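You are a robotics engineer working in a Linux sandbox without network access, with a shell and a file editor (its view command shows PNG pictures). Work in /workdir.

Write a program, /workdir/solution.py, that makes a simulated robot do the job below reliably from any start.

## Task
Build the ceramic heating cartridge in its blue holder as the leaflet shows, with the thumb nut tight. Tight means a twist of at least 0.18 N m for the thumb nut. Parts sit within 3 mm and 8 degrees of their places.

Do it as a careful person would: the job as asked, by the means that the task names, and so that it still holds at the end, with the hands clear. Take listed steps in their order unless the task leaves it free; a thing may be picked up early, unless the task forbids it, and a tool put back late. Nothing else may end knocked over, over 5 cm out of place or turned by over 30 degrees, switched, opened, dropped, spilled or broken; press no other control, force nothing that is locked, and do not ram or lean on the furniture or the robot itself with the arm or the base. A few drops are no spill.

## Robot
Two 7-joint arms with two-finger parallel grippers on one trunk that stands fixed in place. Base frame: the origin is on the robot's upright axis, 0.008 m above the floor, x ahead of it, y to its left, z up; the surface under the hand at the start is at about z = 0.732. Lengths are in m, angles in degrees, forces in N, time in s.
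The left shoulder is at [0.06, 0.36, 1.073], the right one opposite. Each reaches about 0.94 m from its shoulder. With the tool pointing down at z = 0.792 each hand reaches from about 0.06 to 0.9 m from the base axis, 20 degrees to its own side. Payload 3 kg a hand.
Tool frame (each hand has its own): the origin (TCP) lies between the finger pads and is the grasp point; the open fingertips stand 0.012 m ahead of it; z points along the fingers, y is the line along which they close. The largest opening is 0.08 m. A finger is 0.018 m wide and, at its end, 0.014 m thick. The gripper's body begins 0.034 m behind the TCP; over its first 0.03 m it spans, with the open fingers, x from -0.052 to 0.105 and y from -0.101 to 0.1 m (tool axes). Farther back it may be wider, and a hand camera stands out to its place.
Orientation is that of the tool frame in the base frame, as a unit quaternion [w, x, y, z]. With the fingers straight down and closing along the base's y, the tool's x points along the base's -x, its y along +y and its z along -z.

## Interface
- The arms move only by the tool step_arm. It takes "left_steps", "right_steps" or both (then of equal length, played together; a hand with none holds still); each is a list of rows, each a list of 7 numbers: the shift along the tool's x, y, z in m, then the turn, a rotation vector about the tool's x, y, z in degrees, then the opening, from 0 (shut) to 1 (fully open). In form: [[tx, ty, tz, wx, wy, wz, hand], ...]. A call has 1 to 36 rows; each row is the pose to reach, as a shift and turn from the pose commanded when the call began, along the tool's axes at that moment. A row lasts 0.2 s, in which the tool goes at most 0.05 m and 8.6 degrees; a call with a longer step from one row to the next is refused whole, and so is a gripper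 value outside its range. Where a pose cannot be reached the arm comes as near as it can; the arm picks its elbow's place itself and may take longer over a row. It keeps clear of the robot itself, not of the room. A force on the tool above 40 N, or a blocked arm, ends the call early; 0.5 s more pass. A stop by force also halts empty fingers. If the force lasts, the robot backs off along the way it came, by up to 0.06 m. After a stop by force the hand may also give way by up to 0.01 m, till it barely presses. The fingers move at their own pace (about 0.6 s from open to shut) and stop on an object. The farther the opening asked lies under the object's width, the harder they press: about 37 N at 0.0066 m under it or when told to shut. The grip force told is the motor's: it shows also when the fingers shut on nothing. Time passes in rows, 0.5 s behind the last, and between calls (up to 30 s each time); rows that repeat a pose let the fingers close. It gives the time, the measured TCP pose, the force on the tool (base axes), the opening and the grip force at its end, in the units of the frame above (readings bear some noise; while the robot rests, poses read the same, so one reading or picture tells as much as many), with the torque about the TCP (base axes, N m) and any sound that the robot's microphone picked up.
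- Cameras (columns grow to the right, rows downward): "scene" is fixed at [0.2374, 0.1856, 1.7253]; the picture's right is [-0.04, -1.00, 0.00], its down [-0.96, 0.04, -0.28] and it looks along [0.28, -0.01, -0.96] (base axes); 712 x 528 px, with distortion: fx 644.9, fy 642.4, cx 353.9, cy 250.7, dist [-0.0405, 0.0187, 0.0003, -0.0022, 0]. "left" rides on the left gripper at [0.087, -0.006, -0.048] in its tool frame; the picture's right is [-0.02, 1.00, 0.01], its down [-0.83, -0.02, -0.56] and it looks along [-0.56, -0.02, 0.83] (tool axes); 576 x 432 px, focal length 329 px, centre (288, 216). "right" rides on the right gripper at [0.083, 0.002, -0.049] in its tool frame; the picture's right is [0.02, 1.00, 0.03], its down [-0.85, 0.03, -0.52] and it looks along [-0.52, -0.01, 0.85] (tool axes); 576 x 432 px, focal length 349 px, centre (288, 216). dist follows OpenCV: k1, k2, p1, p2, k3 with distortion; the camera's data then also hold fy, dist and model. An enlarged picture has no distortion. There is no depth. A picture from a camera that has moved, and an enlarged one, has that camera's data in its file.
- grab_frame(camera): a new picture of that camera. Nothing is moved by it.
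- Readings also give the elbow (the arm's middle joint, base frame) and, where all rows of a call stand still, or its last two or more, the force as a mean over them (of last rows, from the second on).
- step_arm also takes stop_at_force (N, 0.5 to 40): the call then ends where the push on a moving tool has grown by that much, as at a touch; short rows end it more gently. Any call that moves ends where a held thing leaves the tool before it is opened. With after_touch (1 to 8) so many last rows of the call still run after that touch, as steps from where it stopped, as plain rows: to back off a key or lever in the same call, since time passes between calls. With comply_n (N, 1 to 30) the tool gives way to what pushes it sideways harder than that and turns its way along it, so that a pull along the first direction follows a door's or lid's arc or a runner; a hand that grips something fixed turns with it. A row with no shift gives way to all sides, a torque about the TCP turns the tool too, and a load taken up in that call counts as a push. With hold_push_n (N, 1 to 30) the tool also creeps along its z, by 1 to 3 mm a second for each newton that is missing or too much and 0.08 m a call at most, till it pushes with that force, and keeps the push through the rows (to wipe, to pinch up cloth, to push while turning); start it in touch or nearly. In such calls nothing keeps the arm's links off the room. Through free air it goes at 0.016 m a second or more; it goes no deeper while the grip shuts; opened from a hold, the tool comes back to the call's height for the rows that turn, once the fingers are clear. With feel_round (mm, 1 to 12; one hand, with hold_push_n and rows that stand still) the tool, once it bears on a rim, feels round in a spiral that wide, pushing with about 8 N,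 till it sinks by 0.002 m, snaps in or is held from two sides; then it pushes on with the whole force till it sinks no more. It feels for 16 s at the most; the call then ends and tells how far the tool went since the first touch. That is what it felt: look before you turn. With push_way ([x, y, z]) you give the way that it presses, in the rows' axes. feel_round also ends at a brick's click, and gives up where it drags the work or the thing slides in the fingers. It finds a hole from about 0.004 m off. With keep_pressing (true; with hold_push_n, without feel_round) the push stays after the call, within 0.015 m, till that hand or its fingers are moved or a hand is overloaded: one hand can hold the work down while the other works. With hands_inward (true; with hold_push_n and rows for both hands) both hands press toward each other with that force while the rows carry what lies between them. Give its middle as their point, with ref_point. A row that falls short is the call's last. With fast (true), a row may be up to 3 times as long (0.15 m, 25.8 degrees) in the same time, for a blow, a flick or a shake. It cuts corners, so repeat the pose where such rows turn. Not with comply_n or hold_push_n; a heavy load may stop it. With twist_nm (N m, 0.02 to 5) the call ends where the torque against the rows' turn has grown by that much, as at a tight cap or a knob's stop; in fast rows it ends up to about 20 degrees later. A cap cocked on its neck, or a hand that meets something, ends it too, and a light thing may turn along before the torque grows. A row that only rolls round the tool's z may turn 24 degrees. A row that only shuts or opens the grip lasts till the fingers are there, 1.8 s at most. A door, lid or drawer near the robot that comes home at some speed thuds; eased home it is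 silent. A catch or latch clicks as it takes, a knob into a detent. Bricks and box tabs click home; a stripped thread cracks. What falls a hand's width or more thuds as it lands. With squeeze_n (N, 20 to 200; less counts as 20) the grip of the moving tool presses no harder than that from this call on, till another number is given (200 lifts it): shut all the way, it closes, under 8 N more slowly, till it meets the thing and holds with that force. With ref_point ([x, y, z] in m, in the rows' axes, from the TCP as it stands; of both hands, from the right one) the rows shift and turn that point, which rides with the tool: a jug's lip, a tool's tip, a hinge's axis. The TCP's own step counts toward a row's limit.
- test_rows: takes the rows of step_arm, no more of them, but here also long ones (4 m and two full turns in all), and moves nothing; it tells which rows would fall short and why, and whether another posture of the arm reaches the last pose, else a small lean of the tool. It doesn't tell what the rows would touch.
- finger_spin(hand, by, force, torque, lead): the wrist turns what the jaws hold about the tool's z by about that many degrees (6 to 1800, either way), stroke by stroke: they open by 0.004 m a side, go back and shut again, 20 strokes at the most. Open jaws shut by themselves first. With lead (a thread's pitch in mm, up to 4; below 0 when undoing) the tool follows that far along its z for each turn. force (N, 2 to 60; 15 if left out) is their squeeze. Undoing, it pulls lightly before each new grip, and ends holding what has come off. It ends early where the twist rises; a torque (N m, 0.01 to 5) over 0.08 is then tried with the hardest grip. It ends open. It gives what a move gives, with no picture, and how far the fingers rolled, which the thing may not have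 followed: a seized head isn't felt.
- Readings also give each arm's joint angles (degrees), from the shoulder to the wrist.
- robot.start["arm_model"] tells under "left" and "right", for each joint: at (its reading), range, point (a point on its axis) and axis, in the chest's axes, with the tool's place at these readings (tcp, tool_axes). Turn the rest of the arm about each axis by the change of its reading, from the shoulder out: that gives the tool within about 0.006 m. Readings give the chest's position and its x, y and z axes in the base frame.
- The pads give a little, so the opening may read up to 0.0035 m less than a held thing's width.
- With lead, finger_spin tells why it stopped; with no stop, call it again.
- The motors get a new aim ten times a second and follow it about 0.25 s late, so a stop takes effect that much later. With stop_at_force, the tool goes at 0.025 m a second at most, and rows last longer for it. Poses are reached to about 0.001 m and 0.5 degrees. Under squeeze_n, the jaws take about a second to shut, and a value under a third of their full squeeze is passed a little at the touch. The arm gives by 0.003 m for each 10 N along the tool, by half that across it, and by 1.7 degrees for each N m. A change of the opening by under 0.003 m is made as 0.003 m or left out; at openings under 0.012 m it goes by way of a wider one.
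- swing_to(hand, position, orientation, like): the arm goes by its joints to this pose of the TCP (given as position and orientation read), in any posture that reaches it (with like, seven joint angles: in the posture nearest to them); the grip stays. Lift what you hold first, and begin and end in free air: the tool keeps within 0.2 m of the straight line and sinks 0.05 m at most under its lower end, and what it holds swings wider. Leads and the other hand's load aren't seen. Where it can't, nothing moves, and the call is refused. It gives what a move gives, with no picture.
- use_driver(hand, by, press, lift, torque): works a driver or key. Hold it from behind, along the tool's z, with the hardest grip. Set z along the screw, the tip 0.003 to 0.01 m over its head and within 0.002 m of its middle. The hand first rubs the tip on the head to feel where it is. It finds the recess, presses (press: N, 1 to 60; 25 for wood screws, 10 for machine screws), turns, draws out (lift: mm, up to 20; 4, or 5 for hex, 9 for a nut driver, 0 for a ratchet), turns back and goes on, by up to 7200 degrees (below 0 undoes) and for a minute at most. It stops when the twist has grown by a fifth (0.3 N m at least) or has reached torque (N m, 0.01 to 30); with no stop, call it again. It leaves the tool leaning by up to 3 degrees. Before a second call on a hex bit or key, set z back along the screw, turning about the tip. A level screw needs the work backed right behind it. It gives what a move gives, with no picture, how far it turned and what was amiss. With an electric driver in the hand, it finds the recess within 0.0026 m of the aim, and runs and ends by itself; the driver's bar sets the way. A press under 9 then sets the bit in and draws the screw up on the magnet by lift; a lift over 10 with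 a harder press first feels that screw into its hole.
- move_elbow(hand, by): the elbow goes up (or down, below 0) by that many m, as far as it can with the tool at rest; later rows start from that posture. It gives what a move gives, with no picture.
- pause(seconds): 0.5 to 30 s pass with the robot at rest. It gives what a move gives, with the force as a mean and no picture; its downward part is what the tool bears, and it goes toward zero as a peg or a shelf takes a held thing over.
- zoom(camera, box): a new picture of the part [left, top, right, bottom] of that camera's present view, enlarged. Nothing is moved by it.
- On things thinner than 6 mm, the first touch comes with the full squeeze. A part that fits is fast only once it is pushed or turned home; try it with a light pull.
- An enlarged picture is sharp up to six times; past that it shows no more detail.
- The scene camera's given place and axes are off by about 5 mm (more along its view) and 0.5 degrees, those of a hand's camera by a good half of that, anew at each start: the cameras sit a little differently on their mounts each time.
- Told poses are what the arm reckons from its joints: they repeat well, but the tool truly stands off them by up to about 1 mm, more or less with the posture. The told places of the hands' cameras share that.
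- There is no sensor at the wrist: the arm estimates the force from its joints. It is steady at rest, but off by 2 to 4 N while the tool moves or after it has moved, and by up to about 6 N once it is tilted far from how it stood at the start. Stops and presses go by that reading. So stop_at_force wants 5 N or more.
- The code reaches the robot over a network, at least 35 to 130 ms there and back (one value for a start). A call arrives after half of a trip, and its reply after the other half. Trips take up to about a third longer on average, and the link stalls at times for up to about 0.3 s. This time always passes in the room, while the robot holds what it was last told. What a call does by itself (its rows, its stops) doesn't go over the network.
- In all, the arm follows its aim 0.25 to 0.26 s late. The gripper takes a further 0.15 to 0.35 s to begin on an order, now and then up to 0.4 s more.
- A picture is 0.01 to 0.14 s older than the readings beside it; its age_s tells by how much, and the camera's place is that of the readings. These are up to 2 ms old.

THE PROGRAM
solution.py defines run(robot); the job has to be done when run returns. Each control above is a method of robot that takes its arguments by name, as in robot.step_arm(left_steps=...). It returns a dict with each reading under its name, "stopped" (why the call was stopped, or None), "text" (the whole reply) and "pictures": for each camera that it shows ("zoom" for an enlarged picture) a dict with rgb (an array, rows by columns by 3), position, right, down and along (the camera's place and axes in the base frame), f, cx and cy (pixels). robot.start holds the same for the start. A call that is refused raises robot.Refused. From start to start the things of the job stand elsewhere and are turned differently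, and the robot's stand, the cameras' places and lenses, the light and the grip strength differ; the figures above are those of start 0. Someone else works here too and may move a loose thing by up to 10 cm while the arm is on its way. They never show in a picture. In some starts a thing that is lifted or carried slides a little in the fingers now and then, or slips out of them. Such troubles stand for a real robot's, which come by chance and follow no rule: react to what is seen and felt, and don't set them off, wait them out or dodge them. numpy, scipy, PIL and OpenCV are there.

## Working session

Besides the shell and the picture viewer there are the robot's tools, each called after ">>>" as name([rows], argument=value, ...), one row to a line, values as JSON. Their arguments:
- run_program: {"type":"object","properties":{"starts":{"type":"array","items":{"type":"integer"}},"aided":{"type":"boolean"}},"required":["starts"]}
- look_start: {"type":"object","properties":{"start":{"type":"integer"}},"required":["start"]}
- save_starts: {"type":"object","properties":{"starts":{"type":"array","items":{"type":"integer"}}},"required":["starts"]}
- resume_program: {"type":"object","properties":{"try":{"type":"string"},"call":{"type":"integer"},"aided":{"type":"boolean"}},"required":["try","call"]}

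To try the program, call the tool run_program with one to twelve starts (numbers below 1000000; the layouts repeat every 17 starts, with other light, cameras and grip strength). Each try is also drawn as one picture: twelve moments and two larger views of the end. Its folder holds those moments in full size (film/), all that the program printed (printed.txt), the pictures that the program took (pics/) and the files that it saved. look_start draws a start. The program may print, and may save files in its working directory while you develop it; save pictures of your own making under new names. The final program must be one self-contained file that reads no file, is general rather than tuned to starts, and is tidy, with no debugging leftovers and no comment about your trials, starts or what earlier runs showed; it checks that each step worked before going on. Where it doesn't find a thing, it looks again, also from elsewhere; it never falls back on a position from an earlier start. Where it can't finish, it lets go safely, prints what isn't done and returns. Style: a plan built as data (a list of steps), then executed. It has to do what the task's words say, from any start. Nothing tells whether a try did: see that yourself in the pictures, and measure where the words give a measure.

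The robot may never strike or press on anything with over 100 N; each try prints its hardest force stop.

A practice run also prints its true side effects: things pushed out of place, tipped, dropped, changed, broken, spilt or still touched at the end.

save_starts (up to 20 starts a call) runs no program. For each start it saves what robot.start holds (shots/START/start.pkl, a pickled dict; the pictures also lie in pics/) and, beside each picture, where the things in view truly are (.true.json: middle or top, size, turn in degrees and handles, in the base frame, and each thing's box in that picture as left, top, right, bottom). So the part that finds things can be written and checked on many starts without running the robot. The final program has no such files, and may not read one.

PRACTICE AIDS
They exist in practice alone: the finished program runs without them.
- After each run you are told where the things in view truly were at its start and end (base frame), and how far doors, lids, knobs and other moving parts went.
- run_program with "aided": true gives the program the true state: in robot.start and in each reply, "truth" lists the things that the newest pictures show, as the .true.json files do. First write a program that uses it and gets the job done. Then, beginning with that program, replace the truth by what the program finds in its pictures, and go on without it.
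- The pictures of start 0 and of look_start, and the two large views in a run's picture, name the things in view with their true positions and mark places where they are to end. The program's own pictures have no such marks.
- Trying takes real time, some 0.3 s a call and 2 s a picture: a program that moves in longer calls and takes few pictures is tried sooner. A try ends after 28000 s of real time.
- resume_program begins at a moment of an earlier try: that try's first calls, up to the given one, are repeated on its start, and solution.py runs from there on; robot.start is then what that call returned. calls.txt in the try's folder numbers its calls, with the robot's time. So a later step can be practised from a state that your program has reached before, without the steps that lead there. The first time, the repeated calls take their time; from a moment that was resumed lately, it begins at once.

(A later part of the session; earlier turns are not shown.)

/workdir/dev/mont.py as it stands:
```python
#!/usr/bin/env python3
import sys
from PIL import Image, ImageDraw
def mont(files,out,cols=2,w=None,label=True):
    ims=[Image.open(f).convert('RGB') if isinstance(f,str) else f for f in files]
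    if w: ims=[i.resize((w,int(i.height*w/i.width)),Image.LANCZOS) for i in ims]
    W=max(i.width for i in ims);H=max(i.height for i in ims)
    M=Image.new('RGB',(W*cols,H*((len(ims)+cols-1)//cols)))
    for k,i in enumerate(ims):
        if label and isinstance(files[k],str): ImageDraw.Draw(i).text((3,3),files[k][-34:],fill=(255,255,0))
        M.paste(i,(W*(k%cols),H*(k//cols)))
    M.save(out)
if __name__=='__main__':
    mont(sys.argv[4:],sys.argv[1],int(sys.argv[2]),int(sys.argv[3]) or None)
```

>>> run_program(starts=[0,1,7,16])

```text
start 0: the program ran to its end; ended at 451 s after 368 calls; force stops 0; side effects: none; picture: runs/013_start0/film.png
truly, at the start (base frame, m): terminal head middle [0.581, 0.374, 0.832], turned 145.0 degrees; white spacer middle [0.455, 0.036, 0.743], turned -6.0 degrees; white spacer middle [0.549, -0.019, 0.743], turned -20.0 degrees; wound segment middle [0.642, 0.276, 0.743], turned -119.0 degrees; wound segment middle [0.456, 0.297, 0.743], turned -61.0 degrees; wound segment middle [0.594, 0.135, 0.743], turned -146.0 degrees; wound segment middle [0.675, 0.063, 0.743], turned 99.0 degrees; brown end piece middle [0.417, 0.139, 0.741], turned 7.0 degrees; thick washer middle [0.763, -0.013, 0.736], turned 139.0 degrees; thumb nut middle [0.679, 0.159, 0.741], turned 83.0 degrees
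truly, at the end (base frame, m): terminal head middle [0.54, 0.214, 0.841], turned 92.0 degrees; white spacer middle [0.539, 0.213, 0.801], turned -88.0 degrees; white spacer middle [0.54, 0.213, 0.779], turned -88.0 degrees; wound segment middle [0.539, 0.214, 0.846], turned -88.0 degrees; wound segment middle [0.54, 0.213, 0.823], turned 92.0 degrees; wound segment middle [0.54, 0.215, 0.868], turned -88.0 degrees; wound segment middle [0.541, 0.213, 0.89], turned 92.0 degrees; brown end piece middle [0.54, 0.213, 0.91], turned 92.0 degrees; thick washer middle [0.54, 0.214, 0.923], turned 142.0 degrees; thumb nut middle [0.679, 0.159, 0.741], turned 83.0 degrees; round cover middle [0.694, -0.411, 0.898], turned -88.0 degrees; small boiler middle [0.705, -0.41, 0.808], turned -88.0 degrees
screw the thumb nut tight: neither hand can get at the thumb nut
screw the thumb nut tight: neither hand can get at the thumb nut
screw the thumb nut tight: neither hand can get at the thumb nut
Not done: screw the thumb nut tight; take the hands away

start 1: the program ran to its end; ended at 205 s after 191 calls; force stops 0; side effects: none; picture: runs/013_start1/film.png
truly, at the start (base frame, m): terminal head middle [0.487, 0.299, 0.844], turned 32.0 degrees; white spacer middle [0.526, 0.437, 0.749], turned 0.0 degrees; white spacer middle [0.652, 0.352, 0.749], turned -136.0 degrees; wound segment middle [0.445, 0.01, 0.749], turned -142.0 degrees; wound segment middle [0.585, 0.115, 0.749], turned 157.0 degrees; wound segment middle [0.445, 0.42, 0.749], turned -104.0 degrees; wound segment middle [0.631, 0.146, 0.749], turned -117.0 degrees; brown end piece middle [0.588, 0.486, 0.747], turned -3.0 degrees; thick washer middle [0.708, 0.016, 0.742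], turned 120.0 degrees; thumb nut middle [0.356, 0.538, 0.747], turned 14.0 degrees; round cover middle [0.83, -0.276, 0.904], turned -79.0 degrees; copper short element middle [0.879, -0.063, 0.804], turned -79.0 degrees
truly, at the end (base frame, m): terminal head middle [0.58, 0.317, 0.852], turned 101.0 degrees; white spacer middle [0.58, 0.317, 0.788], turned -79.0 degrees; white spacer middle [0.652, 0.352, 0.749], turned -136.0 degrees; wound segment middle [0.445, 0.01, 0.749], turned -142.0 degrees; wound segment middle [0.585, 0.115, 0.749], turned 157.0 degrees; wound segment middle [0.445, 0.42, 0.749], turned -104.0 degrees; wound segment middle [0.631, 0.146, 0.749], turned -117.0 degrees; brown end piece middle [0.588, 0.486, 0.747], turned -3.0 degrees; thick washer middle [0.708, 0.016, 0.742], turned 120.0 degrees
calibrate the camera from close by: the left arm has no free way to [361.  40. 885.]
thread on a white spacer: neither hand can get at the white spacer
thread on a white spacer: neither hand can get at the white spacer
thread on a white spacer: neither hand can get at the white spacer
Not done: thread on a white spacer; thread on a wound segment; thread on a wound segment; thread on a wound segment; thread on a wound segment; thread on a brown end piece; thread on a thick washer; screw the thumb nut tight; take the hands away

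start 7: the program ran to its end; ended at 116 s after 89 calls; force stops 0; side effects: none; picture: runs/013_start7/film.png
truly, at the start (base frame, m): terminal head middle [0.707, 0.321, 0.843], turned 66.0 degrees; white spacer middle [0.738, 0.033, 0.756], turned 140.0 degrees; white spacer middle [0.723, -0.222, 0.756], turned 104.0 degrees; wound segment middle [0.742, 0.122, 0.756], turned 75.0 degrees; wound segment middle [0.632, -0.074, 0.756], turned -64.0 degrees; wound segment middle [0.69, 0.185, 0.756], turned -88.0 degrees; wound segment middle [0.737, -0.078, 0.756], turned 2.0 degrees; brown end piece middle [0.62, -0.144, 0.754], turned -106.0 degrees; thick washer middle [0.391, -0.101, 0.749], turned 158.0 degrees; thumb nut middle [0.451, -0.009, 0.754], turned 100.0 degrees; copper short element middle [0.78, -0.406, 0.81], turned -101.0 degrees; small boiler middle [0.666, -0.589, 0.82], turned -101.0 degrees; cartridge leaflet middle [0.94, 0.01, 0.887], turned -97.0 degrees
truly, at the end (base frame, m): terminal head middle [0.707, 0.321, 0.843], turned 66.0 degrees; white spacer middle [0.738, 0.033, 0.756], turned 140.0 degrees; white spacer middle [0.723, -0.222, 0.756], turned 104.0 degrees; wound segment middle [0.742, 0.122, 0.756], turned 75.0 degrees; wound segment middle [0.632, -0.074, 0.756], turned -64.0 degrees; wound segment middle [0.69, 0.185, 0.756], turned -88.0 degrees; wound segment middle [0.737, -0.078, 0.756], turned 2.0 degrees; brown end piece middle [0.62, -0.144, 0.754], turned -106.0 degrees; thick washer middle [0.391, -0.101, 0.749], turned 158.0 degrees; thumb nut middle [0.451, -0.009, 0.754], turned 100.0 degrees; round cover middle [0.655, -0.587, 0.909], turned -101.0 degrees; small boiler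 middle [0.666, -0.589, 0.82], turned -101.0 degrees; cartridge leaflet middle [0.94, 0.01, 0.887], turned -97.0 degrees
survey the bench: the views of the blue holder don't agree
survey the bench: the views of the blue holder don't agree
survey the bench: the views of the blue holder don't agree
Not done: survey the bench; find the parts; seat the terminal head in the holder; calibrate the camera from close by; thread on a white spacer; thread on a white spacer; thread on a wound segment; thread on a wound segment; thread on a wound segment; thread on a wound segment; thread on a brown end piece; thread on a thick washer; screw the thumb nut tight; take the hands away

start 16: the program ran to its end; ended at 291 s after 384 calls; force stops 0; side effects: none; picture: runs/013_start16/film.png
truly, at the start (base frame, m): terminal head middle [0.775, 0.106, 0.834], turned 85.0 degrees; white spacer middle [0.636, 0.204, 0.746], turned -118.0 degrees; white spacer middle [0.402, 0.005, 0.746], turned 81.0 degrees; wound segment middle [0.6, -0.057, 0.746], turned 14.0 degrees; wound segment middle [0.523, 0.101, 0.746], turned 127.0 degrees; wound segment middle [0.799, -0.183, 0.746], turned -45.0 degrees; wound segment middle [0.457, 0.15, 0.746], turned -34.0 degrees; brown end piece middle [0.723, 0.026, 0.745], turned 140.0 degrees; thick washer middle [0.507, -0.144, 0.74], turned 65.0 degrees; thumb nut middle [0.582, 0.336, 0.745], turned 164.0 degrees; copper short element middle [0.771, -0.385, 0.803], turned -98.0 degrees
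truly, at the end (base frame, m): terminal head middle [0.527, 0.23, 0.834], turned -80.0 degrees; white spacer middle [0.636, 0.204, 0.746], turned -118.0 degrees; white spacer middle [0.402, 0.005, 0.746], turned 81.0 degrees; wound segment middle [0.6, -0.057, 0.746], turned 14.0 degrees; wound segment middle [0.523, 0.101, 0.746], turned 127.0 degrees; wound segment middle [0.799, -0.183, 0.746], turned -45.0 degrees; wound segment middle [0.457, 0.15, 0.746], turned -34.0 degrees; brown end piece middle [0.723, 0.026, 0.745], turned 140.0 degrees; thick washer middle [0.507, -0.144, 0.74], turned 65.0 degrees; thumb nut middle [0.582, 0.336, 0.745], turned 164.0 degrees; round cover middle [0.653, -0.57, 0.905], turned -98.0 degrees; small boiler middle [0.664, -0.571, 0.813], turned -98.0 degrees
survey the bench: the left arm has no free way to [ 641.   38. 1082.]
seat the terminal head in the holder: the terminal head does not lie in the fingers as it should
seat the terminal head in the holder: the terminal head caught on the pocket's rim
seat the terminal head in the holder: the terminal head caught on the pocket's rim
Not done: seat the terminal head in the holder; calibrate the camera from close by; thread on a white spacer; thread on a white spacer; thread on a wound segment; thread on a wound segment; thread on a wound segment; thread on a wound segment; thread on a brown end piece; thread on a thick washer; screw the thumb nut tight; take the hands away
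```

```bash
cd /workdir/runs; grep -v "rec#" 013_start7/log.txt | head -36 | cut -c1-170; echo ----16;  grep -v "rec#" 013_start16/log.txt | awk '/FIND_BENCH/,/Done: survey/' | grep -E "fit|CALIB|PRINT" | cut -c1-170; grep -v "rec#" 013_start16/log.txt | awk '/Done: find the parts/,/caught/' | cut -c1-190
```

```text
#3 t=3.3 r step_arm n=9  p=[ 379.9 -439.7 1081.6] yaw 0.0 lean 0.0 w=80.0 F=[ 1.7 -1.1 -0.1] q=[ -6 -41  -8 154  -6  67  -9]  
#4 t=4.4 l step_arm n=3  p=[ 601.4  235.3 1009.8] yaw 0.0 lean 0.0 w=80.0 F=[-0.2  1.4 -0.3] q=[  8   5   5 122   0  53  13]  
#5 t=6.0 l step_arm n=5  p=[ 499.6  219.7 1062.3] yaw -0.0 lean 11.7 w=80.0 F=[-0.3  3.5  0.6] q=[ 10  -8   6 127   4  72  14]  
  FIND_HOLDER (0.7214992642402649, <[653.78  49.65 732.  ] yaw 80.0 z [0. 0.]>, np.float64(1.02)) (2.4s)
PRINT Done: find the holder [6s]
#7 t=10.4 l step_arm n=12  p=[ 667.3  129.  1060.6] yaw 80.0 lean 0.0 w=80.0 F=[-1.4  2.2  0.2] q=[ 16  18   6  95  -2  67 102]  
#9 t=12.9 l step_arm n=9  p=[ 729.3   77.1 1062.4] yaw 19.8 lean 0.1 w=80.0 F=[-1.6  1.2  0.8] q=[14 35 13 71 -7 75 46]  
#11 t=15.3 l step_arm n=9  p=[ 716.    -2.9 1061.7] yaw -40.0 lean 0.3 w=80.0 F=[ 0.3  3.  -0.1] q=[ 16  43  22  59 -15  81  -5]  
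#13 t=17.8 l step_arm n=9  p=[ 639.3  -28.  1062.4] yaw -99.8 lean 0.0 w=80.0 F=[-0.5  1.6 -0.1] q=[  9  31  33  81 -18  73 -56]  
#15 t=20.2 l step_arm n=9  p=[ 579.    22.  1061.5] yaw -160.2 lean 0.3 w=80.0 F=[-0.6  1.6  0.3] q=[ -10   18   48  103  -15   65 -118]  
#17 t=22.6 l step_arm n=9  p=[ 592.1  100.9 1062.7] yaw 139.8 lean -0.3 w=80.0 F=[ 0.7  1.2 -1.1] q=[ -26   14   56  109  -13   64 -185]  
  FIND_BENCH_EDGE 370.0 (0.0s)
  FIND_BENCH_EDGE 326.0 (0.0s)
#19 t=24.9 l step_arm n=6  p=[ 708.9  -67.6 1033. ] yaw 160.5 lean 15.0 w=80.0 F=[ 0.   3.  -0.4] q=[   7   43   40   74  -35   59 -149]  
  fit#1 calibrate blue holder <[637.08  64.87 728.52] yaw 80.4 z [ 0.03 -0.01]> sup 0.57 moved [-2.85  1.61 -3.48]
#21 t=27.5 l step_arm n=9  p=[ 709.   -67.1 1082.7] yaw -140.0 lean 30.0 w=80.0 F=[0.3 1.9 0.8] q=[ 28  44  21  57 -45  80 -89]  
  fit#2 calibrate blue holder <[637.57  57.91 724.65] yaw 79.9 z [ 0.03 -0.03]> sup 0.46 moved [-2.13  1.72 -7.35]
#23 t=29.8 l step_arm n=7  p=[ 761.1  123.6 1033.9] yaw -100.1 lean 15.1 w=80.0 F=[-1.   1.7  0.5] q=[ 12  42  18  63 -27  81 -69]  
  fit#3 calibrate blue holder <[639.39  50.81 737.63] yaw 79.6 z [ 0.   -0.02]> sup 0.74 moved [2.06 2.33 5.63]
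#25 t=32.6 l step_arm n=7  p=[ 579.   204.5 1022.7] yaw -59.9 lean 0.1 w=80.0 F=[ 0.5  0.9 -0.1] q=[ -5   2  22 123  -1  55 -43]  
  fit#4 calibrate blue holder <[647.94  42.76 731.16] yaw 79.7 z [ 0.01 -0.  ]> sup 0.97 moved [ 0.47  0.12 -0.84]
#27 t=34.5 l step_arm n=6  p=[ 545.4    4.3 1051.6] yaw -19.8 lean -0.3 w=80.0 F=[-0.4  3.   0.9] q=[ 10  11  28 108  -7  62  21]  
  fit#5 calibrate blue holder <[652.12  54.28 729.99] yaw 79.7 z [ 0.01 -0.  ]> sup 0.95 moved [ 0.59  0.17 -2.01]
#29 t=36.9 l step_arm n=8  p=[ 642.3  178.4 1080.5] yaw 19.7 lean 30.1 w=80.0 F=[-0.8  1.5 -0.3] q=[ -1  30  17  76   9 100  36]  
  fit#6 calibrate blue holder <[648.75  51.53 724.79] yaw 79.8 z [ 0.01 -0.01]> sup 0.90 moved [ 1.34 -2.29 -7.21]
#31 t=39.0 l step_arm n=7  p=[ 529.1   16.4 1034.9] yaw 60.1 lean 15.0 w=80.0 F=[-0.4  0.9 -0.3] q=[ 12   8  21 115  14  58  85]  
  fit#7 calibrate blue holder <[652.17  64.08 727.4 ] yaw 79.7 z [-0.  0.]> sup 0.97 moved [ 2.21  1.58 -4.6 ]
PRINT survey the bench: the views of the blue holder don't agree [26s]
#33 t=40.7 r step_arm n=1  p=[ 380.1 -440.1 1081.6] yaw 0.0 lean 0.0 w=80.0 F=[0.2 1.  0.4] q=[ -6 -41  -8 154  -6  67  -9]  
#34 t=43.2 l step_arm n=6  p=[ 666.5  128.  1062.4] yaw 79.7 lean 0.2 w=80.0 F=[-0.7  1.1  0.2] q=[ 11  18  11  96  -4  66 103]  
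#36 t=45.7 l step_arm n=9  p=[ 728.5   77.4 1062. ] yaw 19.9 lean 0.1 w=80.0 F=[-0.1  0.3  0.5] q=[  9  36  20  70 -12  76  49]  
#38 t=48.3 l step_arm n=9  p=[ 716.6   -2.  1061.4] yaw -39.6 lean 0.1 w=80.0 F=[-0.1  2.1  1.2] q=[ 13  44  28  59 -20  81  -3]  
#40 t=50.9 l step_arm n=9  p=[ 639.5  -29.2 1062.2] yaw -100.1 lean -0.2 w=80.0 F=[1.2 1.3 0.2] q=[  2  34  43  81 -23  74 -54]  
#42 t=53.5 l step_arm n=9  p=[ 578.1   22.5 1062.4] yaw -159.9 lean 0.0 w=80.0 F=[0.8 1.7 0. ] q=[ -19   22   59  103  -21   67 -113]  
#44 t=59.0 l step_arm n=23  p=[ 390.1  340.4 1081.4] yaw -0.1 lean 0.2 w=80.0 F=[-0.1  0.4  1. ] q=[-43 -53  40 152  32  76 -26]  
#45 t=64.3 l step_arm n=23  p=[ 536.3  168.2 1066.9] yaw -158.2 lean 0.5 w=80.0 F=[ 0.2  2.4 -1.2] q=[ -19   -8   40  126    5   60 -140]  
----16
  fit#1 calibrate blue holder <[613.65  70.14 729.72] yaw 82.0 z [-0.01 -0.  ]> sup 0.93 moved [-1.53  0.18 -2.28]
  fit#2 calibrate blue holder <[618.54  72.56 730.63] yaw 82.0 z [-0.01  0.01]> sup 0.98 moved [ 0.05 -0.07 -1.37]
  fit#3 calibrate blue holder <[620.63  76.08 738.88] yaw 82.1 z [-0.02 -0.02]> sup 0.84 moved [2.05 2.45 6.88]
  fit#4 calibrate blue holder <[619.54  73.07 729.88] yaw 82.0 z [ 0.01 -0.  ]> sup 0.96 moved [ 0.85 -1.55 -2.12]
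  fit#5 calibrate blue holder <[617.94  75.85 729.94] yaw 82.1 z [ 0.01 -0.  ]> sup 0.93 moved [ 2.13 -0.09 -2.06]
  fit#6 calibrate blue holder <[613.85  76.01 730.59] yaw 82.1 z [0.   0.01]> sup 0.88 moved [ 0.13  0.87 -1.41]
PRINT survey the bench: the left arm has no free way to [ 641.   38. 1082.] [28s]
  fit#7 calibrate blue holder <[618.61  73.07 730.46] yaw 82.0 z [-0.01  0.01]> sup 0.99 moved [ 0.13  0.43 -1.54]
  fit#8 calibrate blue holder <[618.75  75.39 731.3 ] yaw 81.3 z [0.03 0.02]> sup 0.71 moved [ 0.95 -0.33 -0.7 ]
  fit#9 calibrate blue holder <[618.18  76.72 728.46] yaw 82.0 z [ 0. -0.]> sup 0.91 moved [ 2.36  0.78 -3.54]
  fit#10 calibrate blue holder <[618.37  76.   729.54] yaw 82.1 z [ 0.01 -0.  ]> sup 0.94 moved [ 1.56  0.17 -2.46]
  fit#11 calibrate blue holder <[613.47  75.47 730.57] yaw 82.2 z [0.01 0.01]> sup 0.90 moved [-0.15  1.32 -1.43]
  fit#12 calibrate blue holder <[615.4   75.05 728.44] yaw 82.0 z [-0.01 -0.  ]> sup 0.91 moved [ 1.79  0.9  -3.56]
  CALIBRATE ((<[617.01  74.03 731.01] yaw 81.9 z [0. 0.]>, np.float64(0.9848908012826963)), array([-2.19, -0.24,  1.19]), array([-0.12, -0.  ,  0.12])) (9.7s)
PRINT Done: survey the bench [46s]
PRINT Done: find the parts [116s]
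  PLAN_TRANSFER ('left', None) (0.1s)
  PLAN_TRANSFER ('left', None) (0.3s)
  PLAN_TRANSFER ('left', None) (0.3s)
  PLAN_TRANSFER ('left', ('terminal head', array([776.4 , 108.44, 915.99, 385.53,   0.  ]), 0)) (0.2s)
#172 t=141.6 l step_arm n=23  p=[766.6 100.5 988.4] yaw 18.6 lean 0.3 w=33.7 F=[ 0.  -0.7  0.9] q=[ -7  52  45  65 -35  76  54]  
#173 t=142.7 l step_arm n=2  p=[775.7 108.7 962.1] yaw 25.5 lean -0.3 w=33.7 F=[-0.1  0.6  0.1] q=[ -6  53  43  66 -35  73  60]  
  fit#120 confirm terminal head's block <[775.92 106.52 731.83] yaw 85.5 z [0. 0.]> sup 0.87 moved [0.03 0.07 0.82]
  fit#121 confirm terminal head <[775.88 106.49 732.02] yaw 85.5 z [0. 0.]> sup 0.89 moved [-0.04 -0.03  0.19]
  fit#122 confirm terminal head <[775.86 106.48 732.08] yaw 175.4 z [-0.  0.]> sup 0.64 moved [-0.06 -0.04  0.25]
#185 t=146.9 l step_arm n=2  p=[775.5 106.4 940.1] yaw 25.5 lean -0.3 w=33.7 F=[-1.3  0.1  0.5] q=[ -6  54  42  66 -35  71  60]  
#186 t=148.6 l step_arm n=5 {'stop_at_force': 8} p=[776.1 107.  916.3] yaw 25.5 lean -0.2 w=33.7 F=[-1.7 -1.2  1.8] q=[ -5  56  41  67 -36  69  60]  
#187 t=150.2 l step_arm n=3  p=[776.5 107.1 918.3] yaw 25.5 lean -0.3 w=5.6 F=[-1.5 -1.2  3.9] q=[ -5  56  41  67 -36  69  60]  
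  fit#123 check_grip terminal head <[776.2  106.48 730.85] yaw 81.1 z [-0.  0.]> sup 0.65 moved [ 0.32 -0.02 -0.16]
#190 t=151.9 l step_arm n=4  p=[776.1 106.4 961.4] yaw 25.5 lean -0.2 w=5.6 F=[ 1.  -0.7 -1. ] q=[ -6  54  43  64 -35  74  60]  
#191 t=155.5 l step_arm n=14  p=[509.8 -15.  964.2] yaw 25.5 lean -0.2 w=5.6 F=[-0.3  0.3 -2.8] q=[-15  25  59 116 -27  53  84]  
#192 t=156.7 l step_arm n=3  p=[511.1 -15.9 930. ] yaw 25.5 lean -0.1 w=5.6 F=[-0.4 -0.7 -0.2] q=[-12  28  55 117 -30  50  86]  
#193 t=158.7 l step_arm n=7 {'stop_at_force': 6} p=[510.7 -15.7 918.2] yaw 25.5 lean -0.3 w=5.6 F=[-1.2 -0.8  3.2] q=[-11  29  54 117 -32  49  87]  
#194 t=160.3 l step_arm n=3  p=[510.5 -15.2 916.7] yaw 25.7 lean -0.5 w=34.7 F=[-0.6 -1.3  2. ] q=[-11  29  53 118 -32  48  87]  
#195 t=161.7 l step_arm n=4  p=[509.7 -15.  962.2] yaw 25.7 lean -0.5 w=34.7 F=[ 1.   0.1 -1.1] q=[-15  25  59 117 -27  53  84]  
#196 t=162.6 r step_arm n=1  p=[ 379.2 -440.3 1082.3] yaw 0.5 lean -0.0 w=79.9 F=[-2.1 -1.   2. ] q=[  4 -42 -16 154 -12  68  -4]  
  PLAN_TRANSFER ('left', None) (0.1s)
  PLAN_TRANSFER ('left', ('terminal head', array([509.74, -15.95, 915.99, 381.12,   0.  ]), 60)) (0.1s)
#197 t=163.6 l step_arm n=1  p=[510.  -15.9 960.8] yaw 21.2 lean 0.2 w=34.7 F=[-0.8 -0.3 -0.5] q=[-16  26  59 116 -28  53  80]  
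  fit#131 confirm terminal head's block <[509.93 -15.45 731.69] yaw 80.7 z [0. 0.]> sup 0.88 moved [0.01 0.04 0.68]
  fit#132 confirm terminal head <[509.87 -15.51 731.98] yaw 80.7 z [0. 0.]> sup 0.91 moved [-0.06 -0.06  0.29]
  fit#133 confirm terminal head <[509.86 -15.53 732.01] yaw 170.7 z [-0.  0.]> sup 0.66 moved [-0.07 -0.08  0.32]
#209 t=167.4 l step_arm n=2  p=[510.3 -15.2 939.7] yaw 20.7 lean 0.2 w=34.7 F=[ 0.8 -1.8  1.3] q=[-14  28  57 117 -30  51  80]  
#210 t=169.1 l step_arm n=5 {'stop_at_force': 8} p=[510.5 -15.3 916. ] yaw 21.2 lean 0.1 w=34.7 F=[-0.4 -2.1  0.8] q=[-11  30  54 117 -32  49  82]  
#211 t=170.9 l step_arm n=3  p=[510.5 -16.2 917.2] yaw 21.1 lean -0.1 w=5.3 F=[-0.5 -2.9  4.3] q=[-11  30  54 117 -32  49  82]  
  fit#134 check_grip terminal head <[512.08 -14.35 730.15] yaw 76.8 z [-0.  0.]> sup 0.32 moved [ 2.21  1.17 -0.86]
#214 t=172.5 l step_arm n=4  p=[509.8 -15.6 960.5] yaw 21.2 lean 0.1 w=5.3 F=[ 0.7 -1.3 -2.6] q=[-16  26  59 116 -28  53  80]  
#215 t=175.8 l step_arm n=13  p=[528.4 227.1 963.2] yaw 81.0 lean -0.3 w=5.3 F=[ 0.1  0.5 -1.7] q=[-45  -3  61 138   4  43  94]  
#216 t=177.0 l step_arm n=3  p=[528.  227.7 929.7] yaw 80.9 lean 0.2 w=5.3 F=[ 0.9 -0.7  0. ] q=[-45   5  60 139  -6  39 101]  
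#217 t=179.0 l step_arm n=7 {'stop_at_force': 6} p=[528.1 227.9 917.3] yaw 81.4 lean 0.1 w=5.3 F=[-0.3  0.3 -0.3] q=[-43   7  58 139 -10  37 104]  
#218 t=180.6 l step_arm n=3  p=[527.9 227.9 916.3] yaw 81.4 lean 0.1 w=34.3 F=[ 0.  -0.2  0.2] q=[-43   8  58 139 -10  37 105]  
#219 t=182.1 l step_arm n=4  p=[527.1 227.8 962. ] yaw 81.4 lean 0.1 w=34.3 F=[-0.3 -0.2 -1.5] q=[-44  -3  60 138   4  44  94]  
#220 t=182.9 r step_arm n=1  p=[ 379.4 -440.4 1082.3] yaw -0.1 lean 0.0 w=79.9 F=[-0.3 -0.5  0.1] q=[  4 -42 -16 154 -11  68  -4]  
  PLAN_TRANSFER ('left', ('terminal head', array([526.97, 229.91, 915.99, 181.82,   0.  ]), np.float64(-54.92545018455314))) (0.1s)
#221 t=188.2 l step_arm n=23  p=[527.7 229.2 984.8] yaw -69.1 lean 0.1 w=34.3 F=[-0.2 -0.4 -0.6] q=[-32  -6  48 137   6  47 -58]  
#222 t=192.2 l step_arm n=17  p=[526.7 229.4 961. ] yaw -178.2 lean 0.2 w=34.3 F=[ 0.  -1.4  1.5] q=[ -22   -2   37  139    2   43 -164]  
  fit#152 confirm terminal head's block <[527.82 230.71 731.78] yaw 125.7 z [-0.  0.]> sup 0.90 moved [ 0.01 -0.01  0.77]
  fit#153 confirm terminal head <[528.01 230.72 732.46] yaw 125.7 z [-0. -0.]> sup 0.91 moved [0.19 0.01 0.68]
  fit#154 confirm terminal head <[528.02 230.72 732.46] yaw -144.3 z [-0. -0.]> sup 0.62 moved [0.2  0.01 0.68]
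  PLAN_TRANSFER ('left', ('terminal head', array([527.87, 230.68, 915.99, 185.74,   0.  ]), np.float64(-43.84662365274926))) (0.1s)
#244 t=199.4 l step_arm n=1  p=[527.9 231.4 961.1] yaw -174.3 lean 0.2 w=34.3 F=[-0.1 -2.3  0.4] q=[ -22   -2   37  138    2   43 -160]  
  fit#171 confirm terminal head's block <[527.81 230.64 731.82] yaw 125.7 z [-0.  0.]> sup 0.93 moved [0.02 0.   0.81]
  fit#172 confirm terminal head <[528.02 230.64 732.57] yaw 125.7 z [-0. -0.]> sup 0.90 moved [0.21 0.   0.75]
  fit#173 confirm terminal head <[528.02 230.63 732.53] yaw -144.3 z [-0. -0.]> sup 0.66 moved [ 0.21 -0.    0.72]
#265 t=206.2 l step_arm n=2  p=[527.9 230.3 940.1] yaw -174.4 lean 0.2 w=34.3 F=[ 1.3 -1.7  2.5] q=[ -22    1   37  139   -1   40 -158]  
#266 t=207.8 l step_arm n=5 {'stop_at_force': 8} p=[527.8 230.3 915.5] yaw -174.4 lean -0.1 w=34.3 F=[0.4 0.6 1.8] q=[ -21    5   36  140   -5   37 -155]  
#267 t=209.4 l step_arm n=3  p=[528.  230.6 915.8] yaw -174.4 lean -0.1 w=5.6 F=[0.7 0.1 1.9] q=[ -21    5   36  140   -5   37 -155]  
  fit#174 check_grip terminal head <[528.24 231.04 731.47] yaw 125.9 z [-0. -0.]> sup 0.13 moved [0.21 0.41 0.46]
PRINT seat the terminal head in the holder: the terminal head does not lie in the fingers as it should [182s]
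#270 t=210.5 r step_arm n=1  p=[ 379.4 -440.4 1082.3] yaw -0.1 lean 0.0 w=79.9 F=[-1.4  0.8  1.3] q=[  4 -42 -16 154 -11  68  -4]  
#271 t=211.7 l step_arm n=3  p=[527.6 230.7 985.1] yaw -174.4 lean -0.1 w=5.6 F=[ 1.9 -1.6 -0.3] q=[ -21   -5   36  137    4   47 -162]  
#272 t=212.6 l step_arm n=1  p=[527.5 229.7 961.3] yaw -174.5 lean -0.0 w=5.6 F=[ 1.3 -2.2 -0.1] q=[ -21   -2   36  138    2   43 -160]  
#273 t=213.8 l step_arm n=3  p=[527.1 229.8 927.8] yaw -174.4 lean -0.1 w=5.6 F=[-0.7 -1.5 -0.6] q=[ -20    3   36  140   -2   38 -157]  
#274 t=215.8 l step_arm n=7 {'stop_at_force': 6} p=[527.4 230.1 915.6] yaw -174.4 lean -0.2 w=5.6 F=[-0.1 -0.2  3.6] q=[ -20    5   35  140   -4   37 -156]  
#275 t=217.4 l step_arm n=3  p=[527.4 229.8 914.7] yaw -173.9 lean -0.2 w=34.7 F=[0.5 0.1 1.1] q=[ -20    5   35  140   -4   36 -156]  
#276 t=218.9 l step_arm n=4  p=[527.2 229.6 959.5] yaw -173.9 lean -0.2 w=34.7 F=[ 1.  -1.1 -1.1] q=[ -20   -2   36  138    2   43 -160]  
  PLAN_TRANSFER ('left', ('terminal head', array([527.01, 229.92, 915.99, 185.73,   0.  ]), np.float64(-43.83352433406736))) (0.1s)
#277 t=219.8 l step_arm n=1  p=[527.4 230.  960.7] yaw -174.4 lean -0.1 w=34.7 F=[ 0.9 -1.7 -0.4] q=[ -20   -2   36  138    1   43 -160]  
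  PLAN_TRANSFER ('left', ('terminal head', array([510.24, 227.74, 915.99, 235.02,   0.  ]), np.float64(71.87949870293875))) (0.1s)
#295 t=227.8 l step_arm n=10  p=[510.  227.1 961.8] yaw -125.3 lean 0.3 w=34.7 F=[-1.5 -0.7 -0.2] q=[ -26   -6   43  141    5   43 -113]  
  fit#201 confirm terminal head's block <[509.92 227.74 731.86] yaw 9.9 z [-0. -0.]> sup 0.96 moved [-0.02 -0.03  0.85]
  fit#202 confirm terminal head <[510.03 227.83 732.39] yaw 9.9 z [-0.  0.]> sup 0.90 moved [0.11 0.09 0.53]
  fit#203 confirm terminal head <[510.03 227.85 732.4 ] yaw 99.9 z [-0.  0.]> sup 0.66 moved [0.11 0.11 0.53]
#310 t=232.7 l step_arm n=2  p=[510.  227.5 939.6] yaw -124.9 lean 0.2 w=34.7 F=[-0.5 -1.8  0.6] q=[ -27   -2   43  142    2   40 -110]  
#311 t=234.4 l step_arm n=5 {'stop_at_force': 8} p=[510.2 228.2 915.8] yaw -124.9 lean 0.1 w=34.7 F=[-0.6 -0.4  1. ] q=[ -27    2   43  143   -2   36 -107]  
#312 t=236.0 l step_arm n=3  p=[510.4 228.4 916.8] yaw -124.9 lean 0.3 w=5.3 F=[0.4 0.  3.6] q=[ -27    2   43  143   -2   36 -107]  
  fit#204 check_grip terminal head <[509.91 227.77 731.51] yaw 17.9 z [-0. -0.]> sup 0.41 moved [-0.12 -0.06  0.5 ]
#315 t=237.8 l step_arm n=4  p=[509.7 228.4 961. ] yaw -124.9 lean 0.1 w=5.3 F=[-1.6 -2.6 -1.5] q=[ -26   -6   42  141    5   43 -112]  
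#316 t=240.8 l step_arm n=11  p=[616.7  73.9 961.3] yaw -53.6 lean 0.3 w=5.3 F=[-0.8 -0.6 -0.5] q=[ -7  25  38 108 -18  54 -15]  
  fit#205 check_grip terminal head <[617.21  73.19 779.16] yaw 91.4 z [-0.01  0.03]> sup 0.33 moved [0.75 0.47 3.15]
  fit#206 seat_head blue holder <[616.26  73.78 730.96] yaw 81.9 z [-0.  0.]> sup 0.45 moved [-0.75 -0.26 -0.05]
#320 t=242.7 l step_arm n=4  p=[617.8  70.1 945.4] yaw -62.5 lean 2.0 w=5.3 F=[-0.3 -1.  -1.1] q=[ -6  28  38 106 -22  55 -21]  
  fit#207 check_grip terminal head <[616.83  72.78 764.78] yaw 81.7 z [-0.01  0.02]> sup 0.38 moved [ 0.5  -1.84  1.46]
  fit#208 seat_head blue holder <[616.16  73.87 731.21] yaw 82.0 z [-0.  0.]> sup 0.53 moved [-0.85 -0.17  0.2 ]
#324 t=244.1 l step_arm n=2  p=[620.1  67.8 937.4] yaw -62.0 lean 3.0 w=5.3 F=[-0.1 -0.8  2.5] q=[ -5  29  37 105 -22  56 -20]  
#325 t=245.1 l step_arm n=2  p=[619.9  67.5 937.4] yaw -61.9 lean 3.0 w=5.3 F=[-0.3 -0.2  9.2] q=[ -5  29  37 105 -22  56 -20]  
#326 t=246.4 l step_arm n=11 {'stop_at_force': 6} p=[620.2  68.  937.3] yaw -62.6 lean 3.4 w=5.3 F=[ 0.2 -0.2  1.8] q=[ -5  29  37 104 -23  56 -20] stopped in row 3 (left hand): the force on
PRINT seat the terminal head in the holder: the terminal head caught on the pocket's rim [218s]
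```

```bash
cd /workdir/runs/013_start16; python3 /workdir/dev/mont.py /tmp/m.png 4 440 fit172_0.jpg fit172_1.jpg fit174_0.jpg fit174_1.jpg fit134_0.jpg fit134_1.jpg fit204_0.jpg fit204_1.jpg fit205_0.jpg fit205_1.jpg fit123_0.jpg fit123_1.jpg; grep -v "rec#" log.txt | awk '/#326/,0' | grep -E "fit|PRINT" | cut -c1-150
```

```text
PRINT seat the terminal head in the holder: the terminal head caught on the pocket's rim [218s]
  fit#220 confirm terminal head's block <[525.95 232.11 731.68] yaw 100.0 z [ 0. -0.]> sup 0.90 moved [-0.01 -0.01  0.67]
  fit#221 confirm terminal head <[525.82 232.18 732.13] yaw 99.9 z [-0. -0.]> sup 0.84 moved [-0.12  0.06  0.45]
  fit#222 confirm terminal head <[525.79 232.2  732.22] yaw -170.1 z [-0. -0.]> sup 0.58 moved [-0.15  0.08  0.54]
  fit#229 confirm terminal head's block <[525.91 231.98 731.85] yaw 99.9 z [0. 0.]> sup 0.91 moved [0.   0.01 0.84]
  fit#230 confirm terminal head <[525.82 231.98 732.2 ] yaw 99.9 z [-0. -0.]> sup 0.91 moved [-0.09 -0.    0.35]
  fit#231 confirm terminal head <[525.81 231.99 732.23] yaw -170.0 z [-0. -0.]> sup 0.67 moved [-0.1   0.01  0.38]
  fit#232 check_grip terminal head <[525.55 231.96 732.07] yaw 94.5 z [-0. -0.]> sup 0.38 moved [-0.27 -0.02  1.06]
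  fit#233 check_grip terminal head <[615.86  75.73 776.82] yaw 77.5 z [-0.    0.01]> sup 0.41 moved [-1.24  0.53  1.54]
  fit#234 seat_head blue holder <[616.43  73.8  731.1 ] yaw 82.0 z [-0.  0.]> sup 0.44 moved [-0.58 -0.23  0.09]
  fit#235 check_grip terminal head <[616.95  73.48 765.24] yaw 83.2 z [-0.02  0.02]> sup 0.40 moved [0.19 0.45 1.53]
  fit#236 seat_head blue holder <[616.18  73.89 731.44] yaw 82.0 z [-0. -0.]> sup 0.44 moved [-0.83 -0.14  0.43]
PRINT seat the terminal head in the holder: the terminal head caught on the pocket's rim [250s]
PRINT Not done: seat the terminal head in the holder; calibrate the camera from close by; thread on a white spacer; thread on a white spacer; thread o
```

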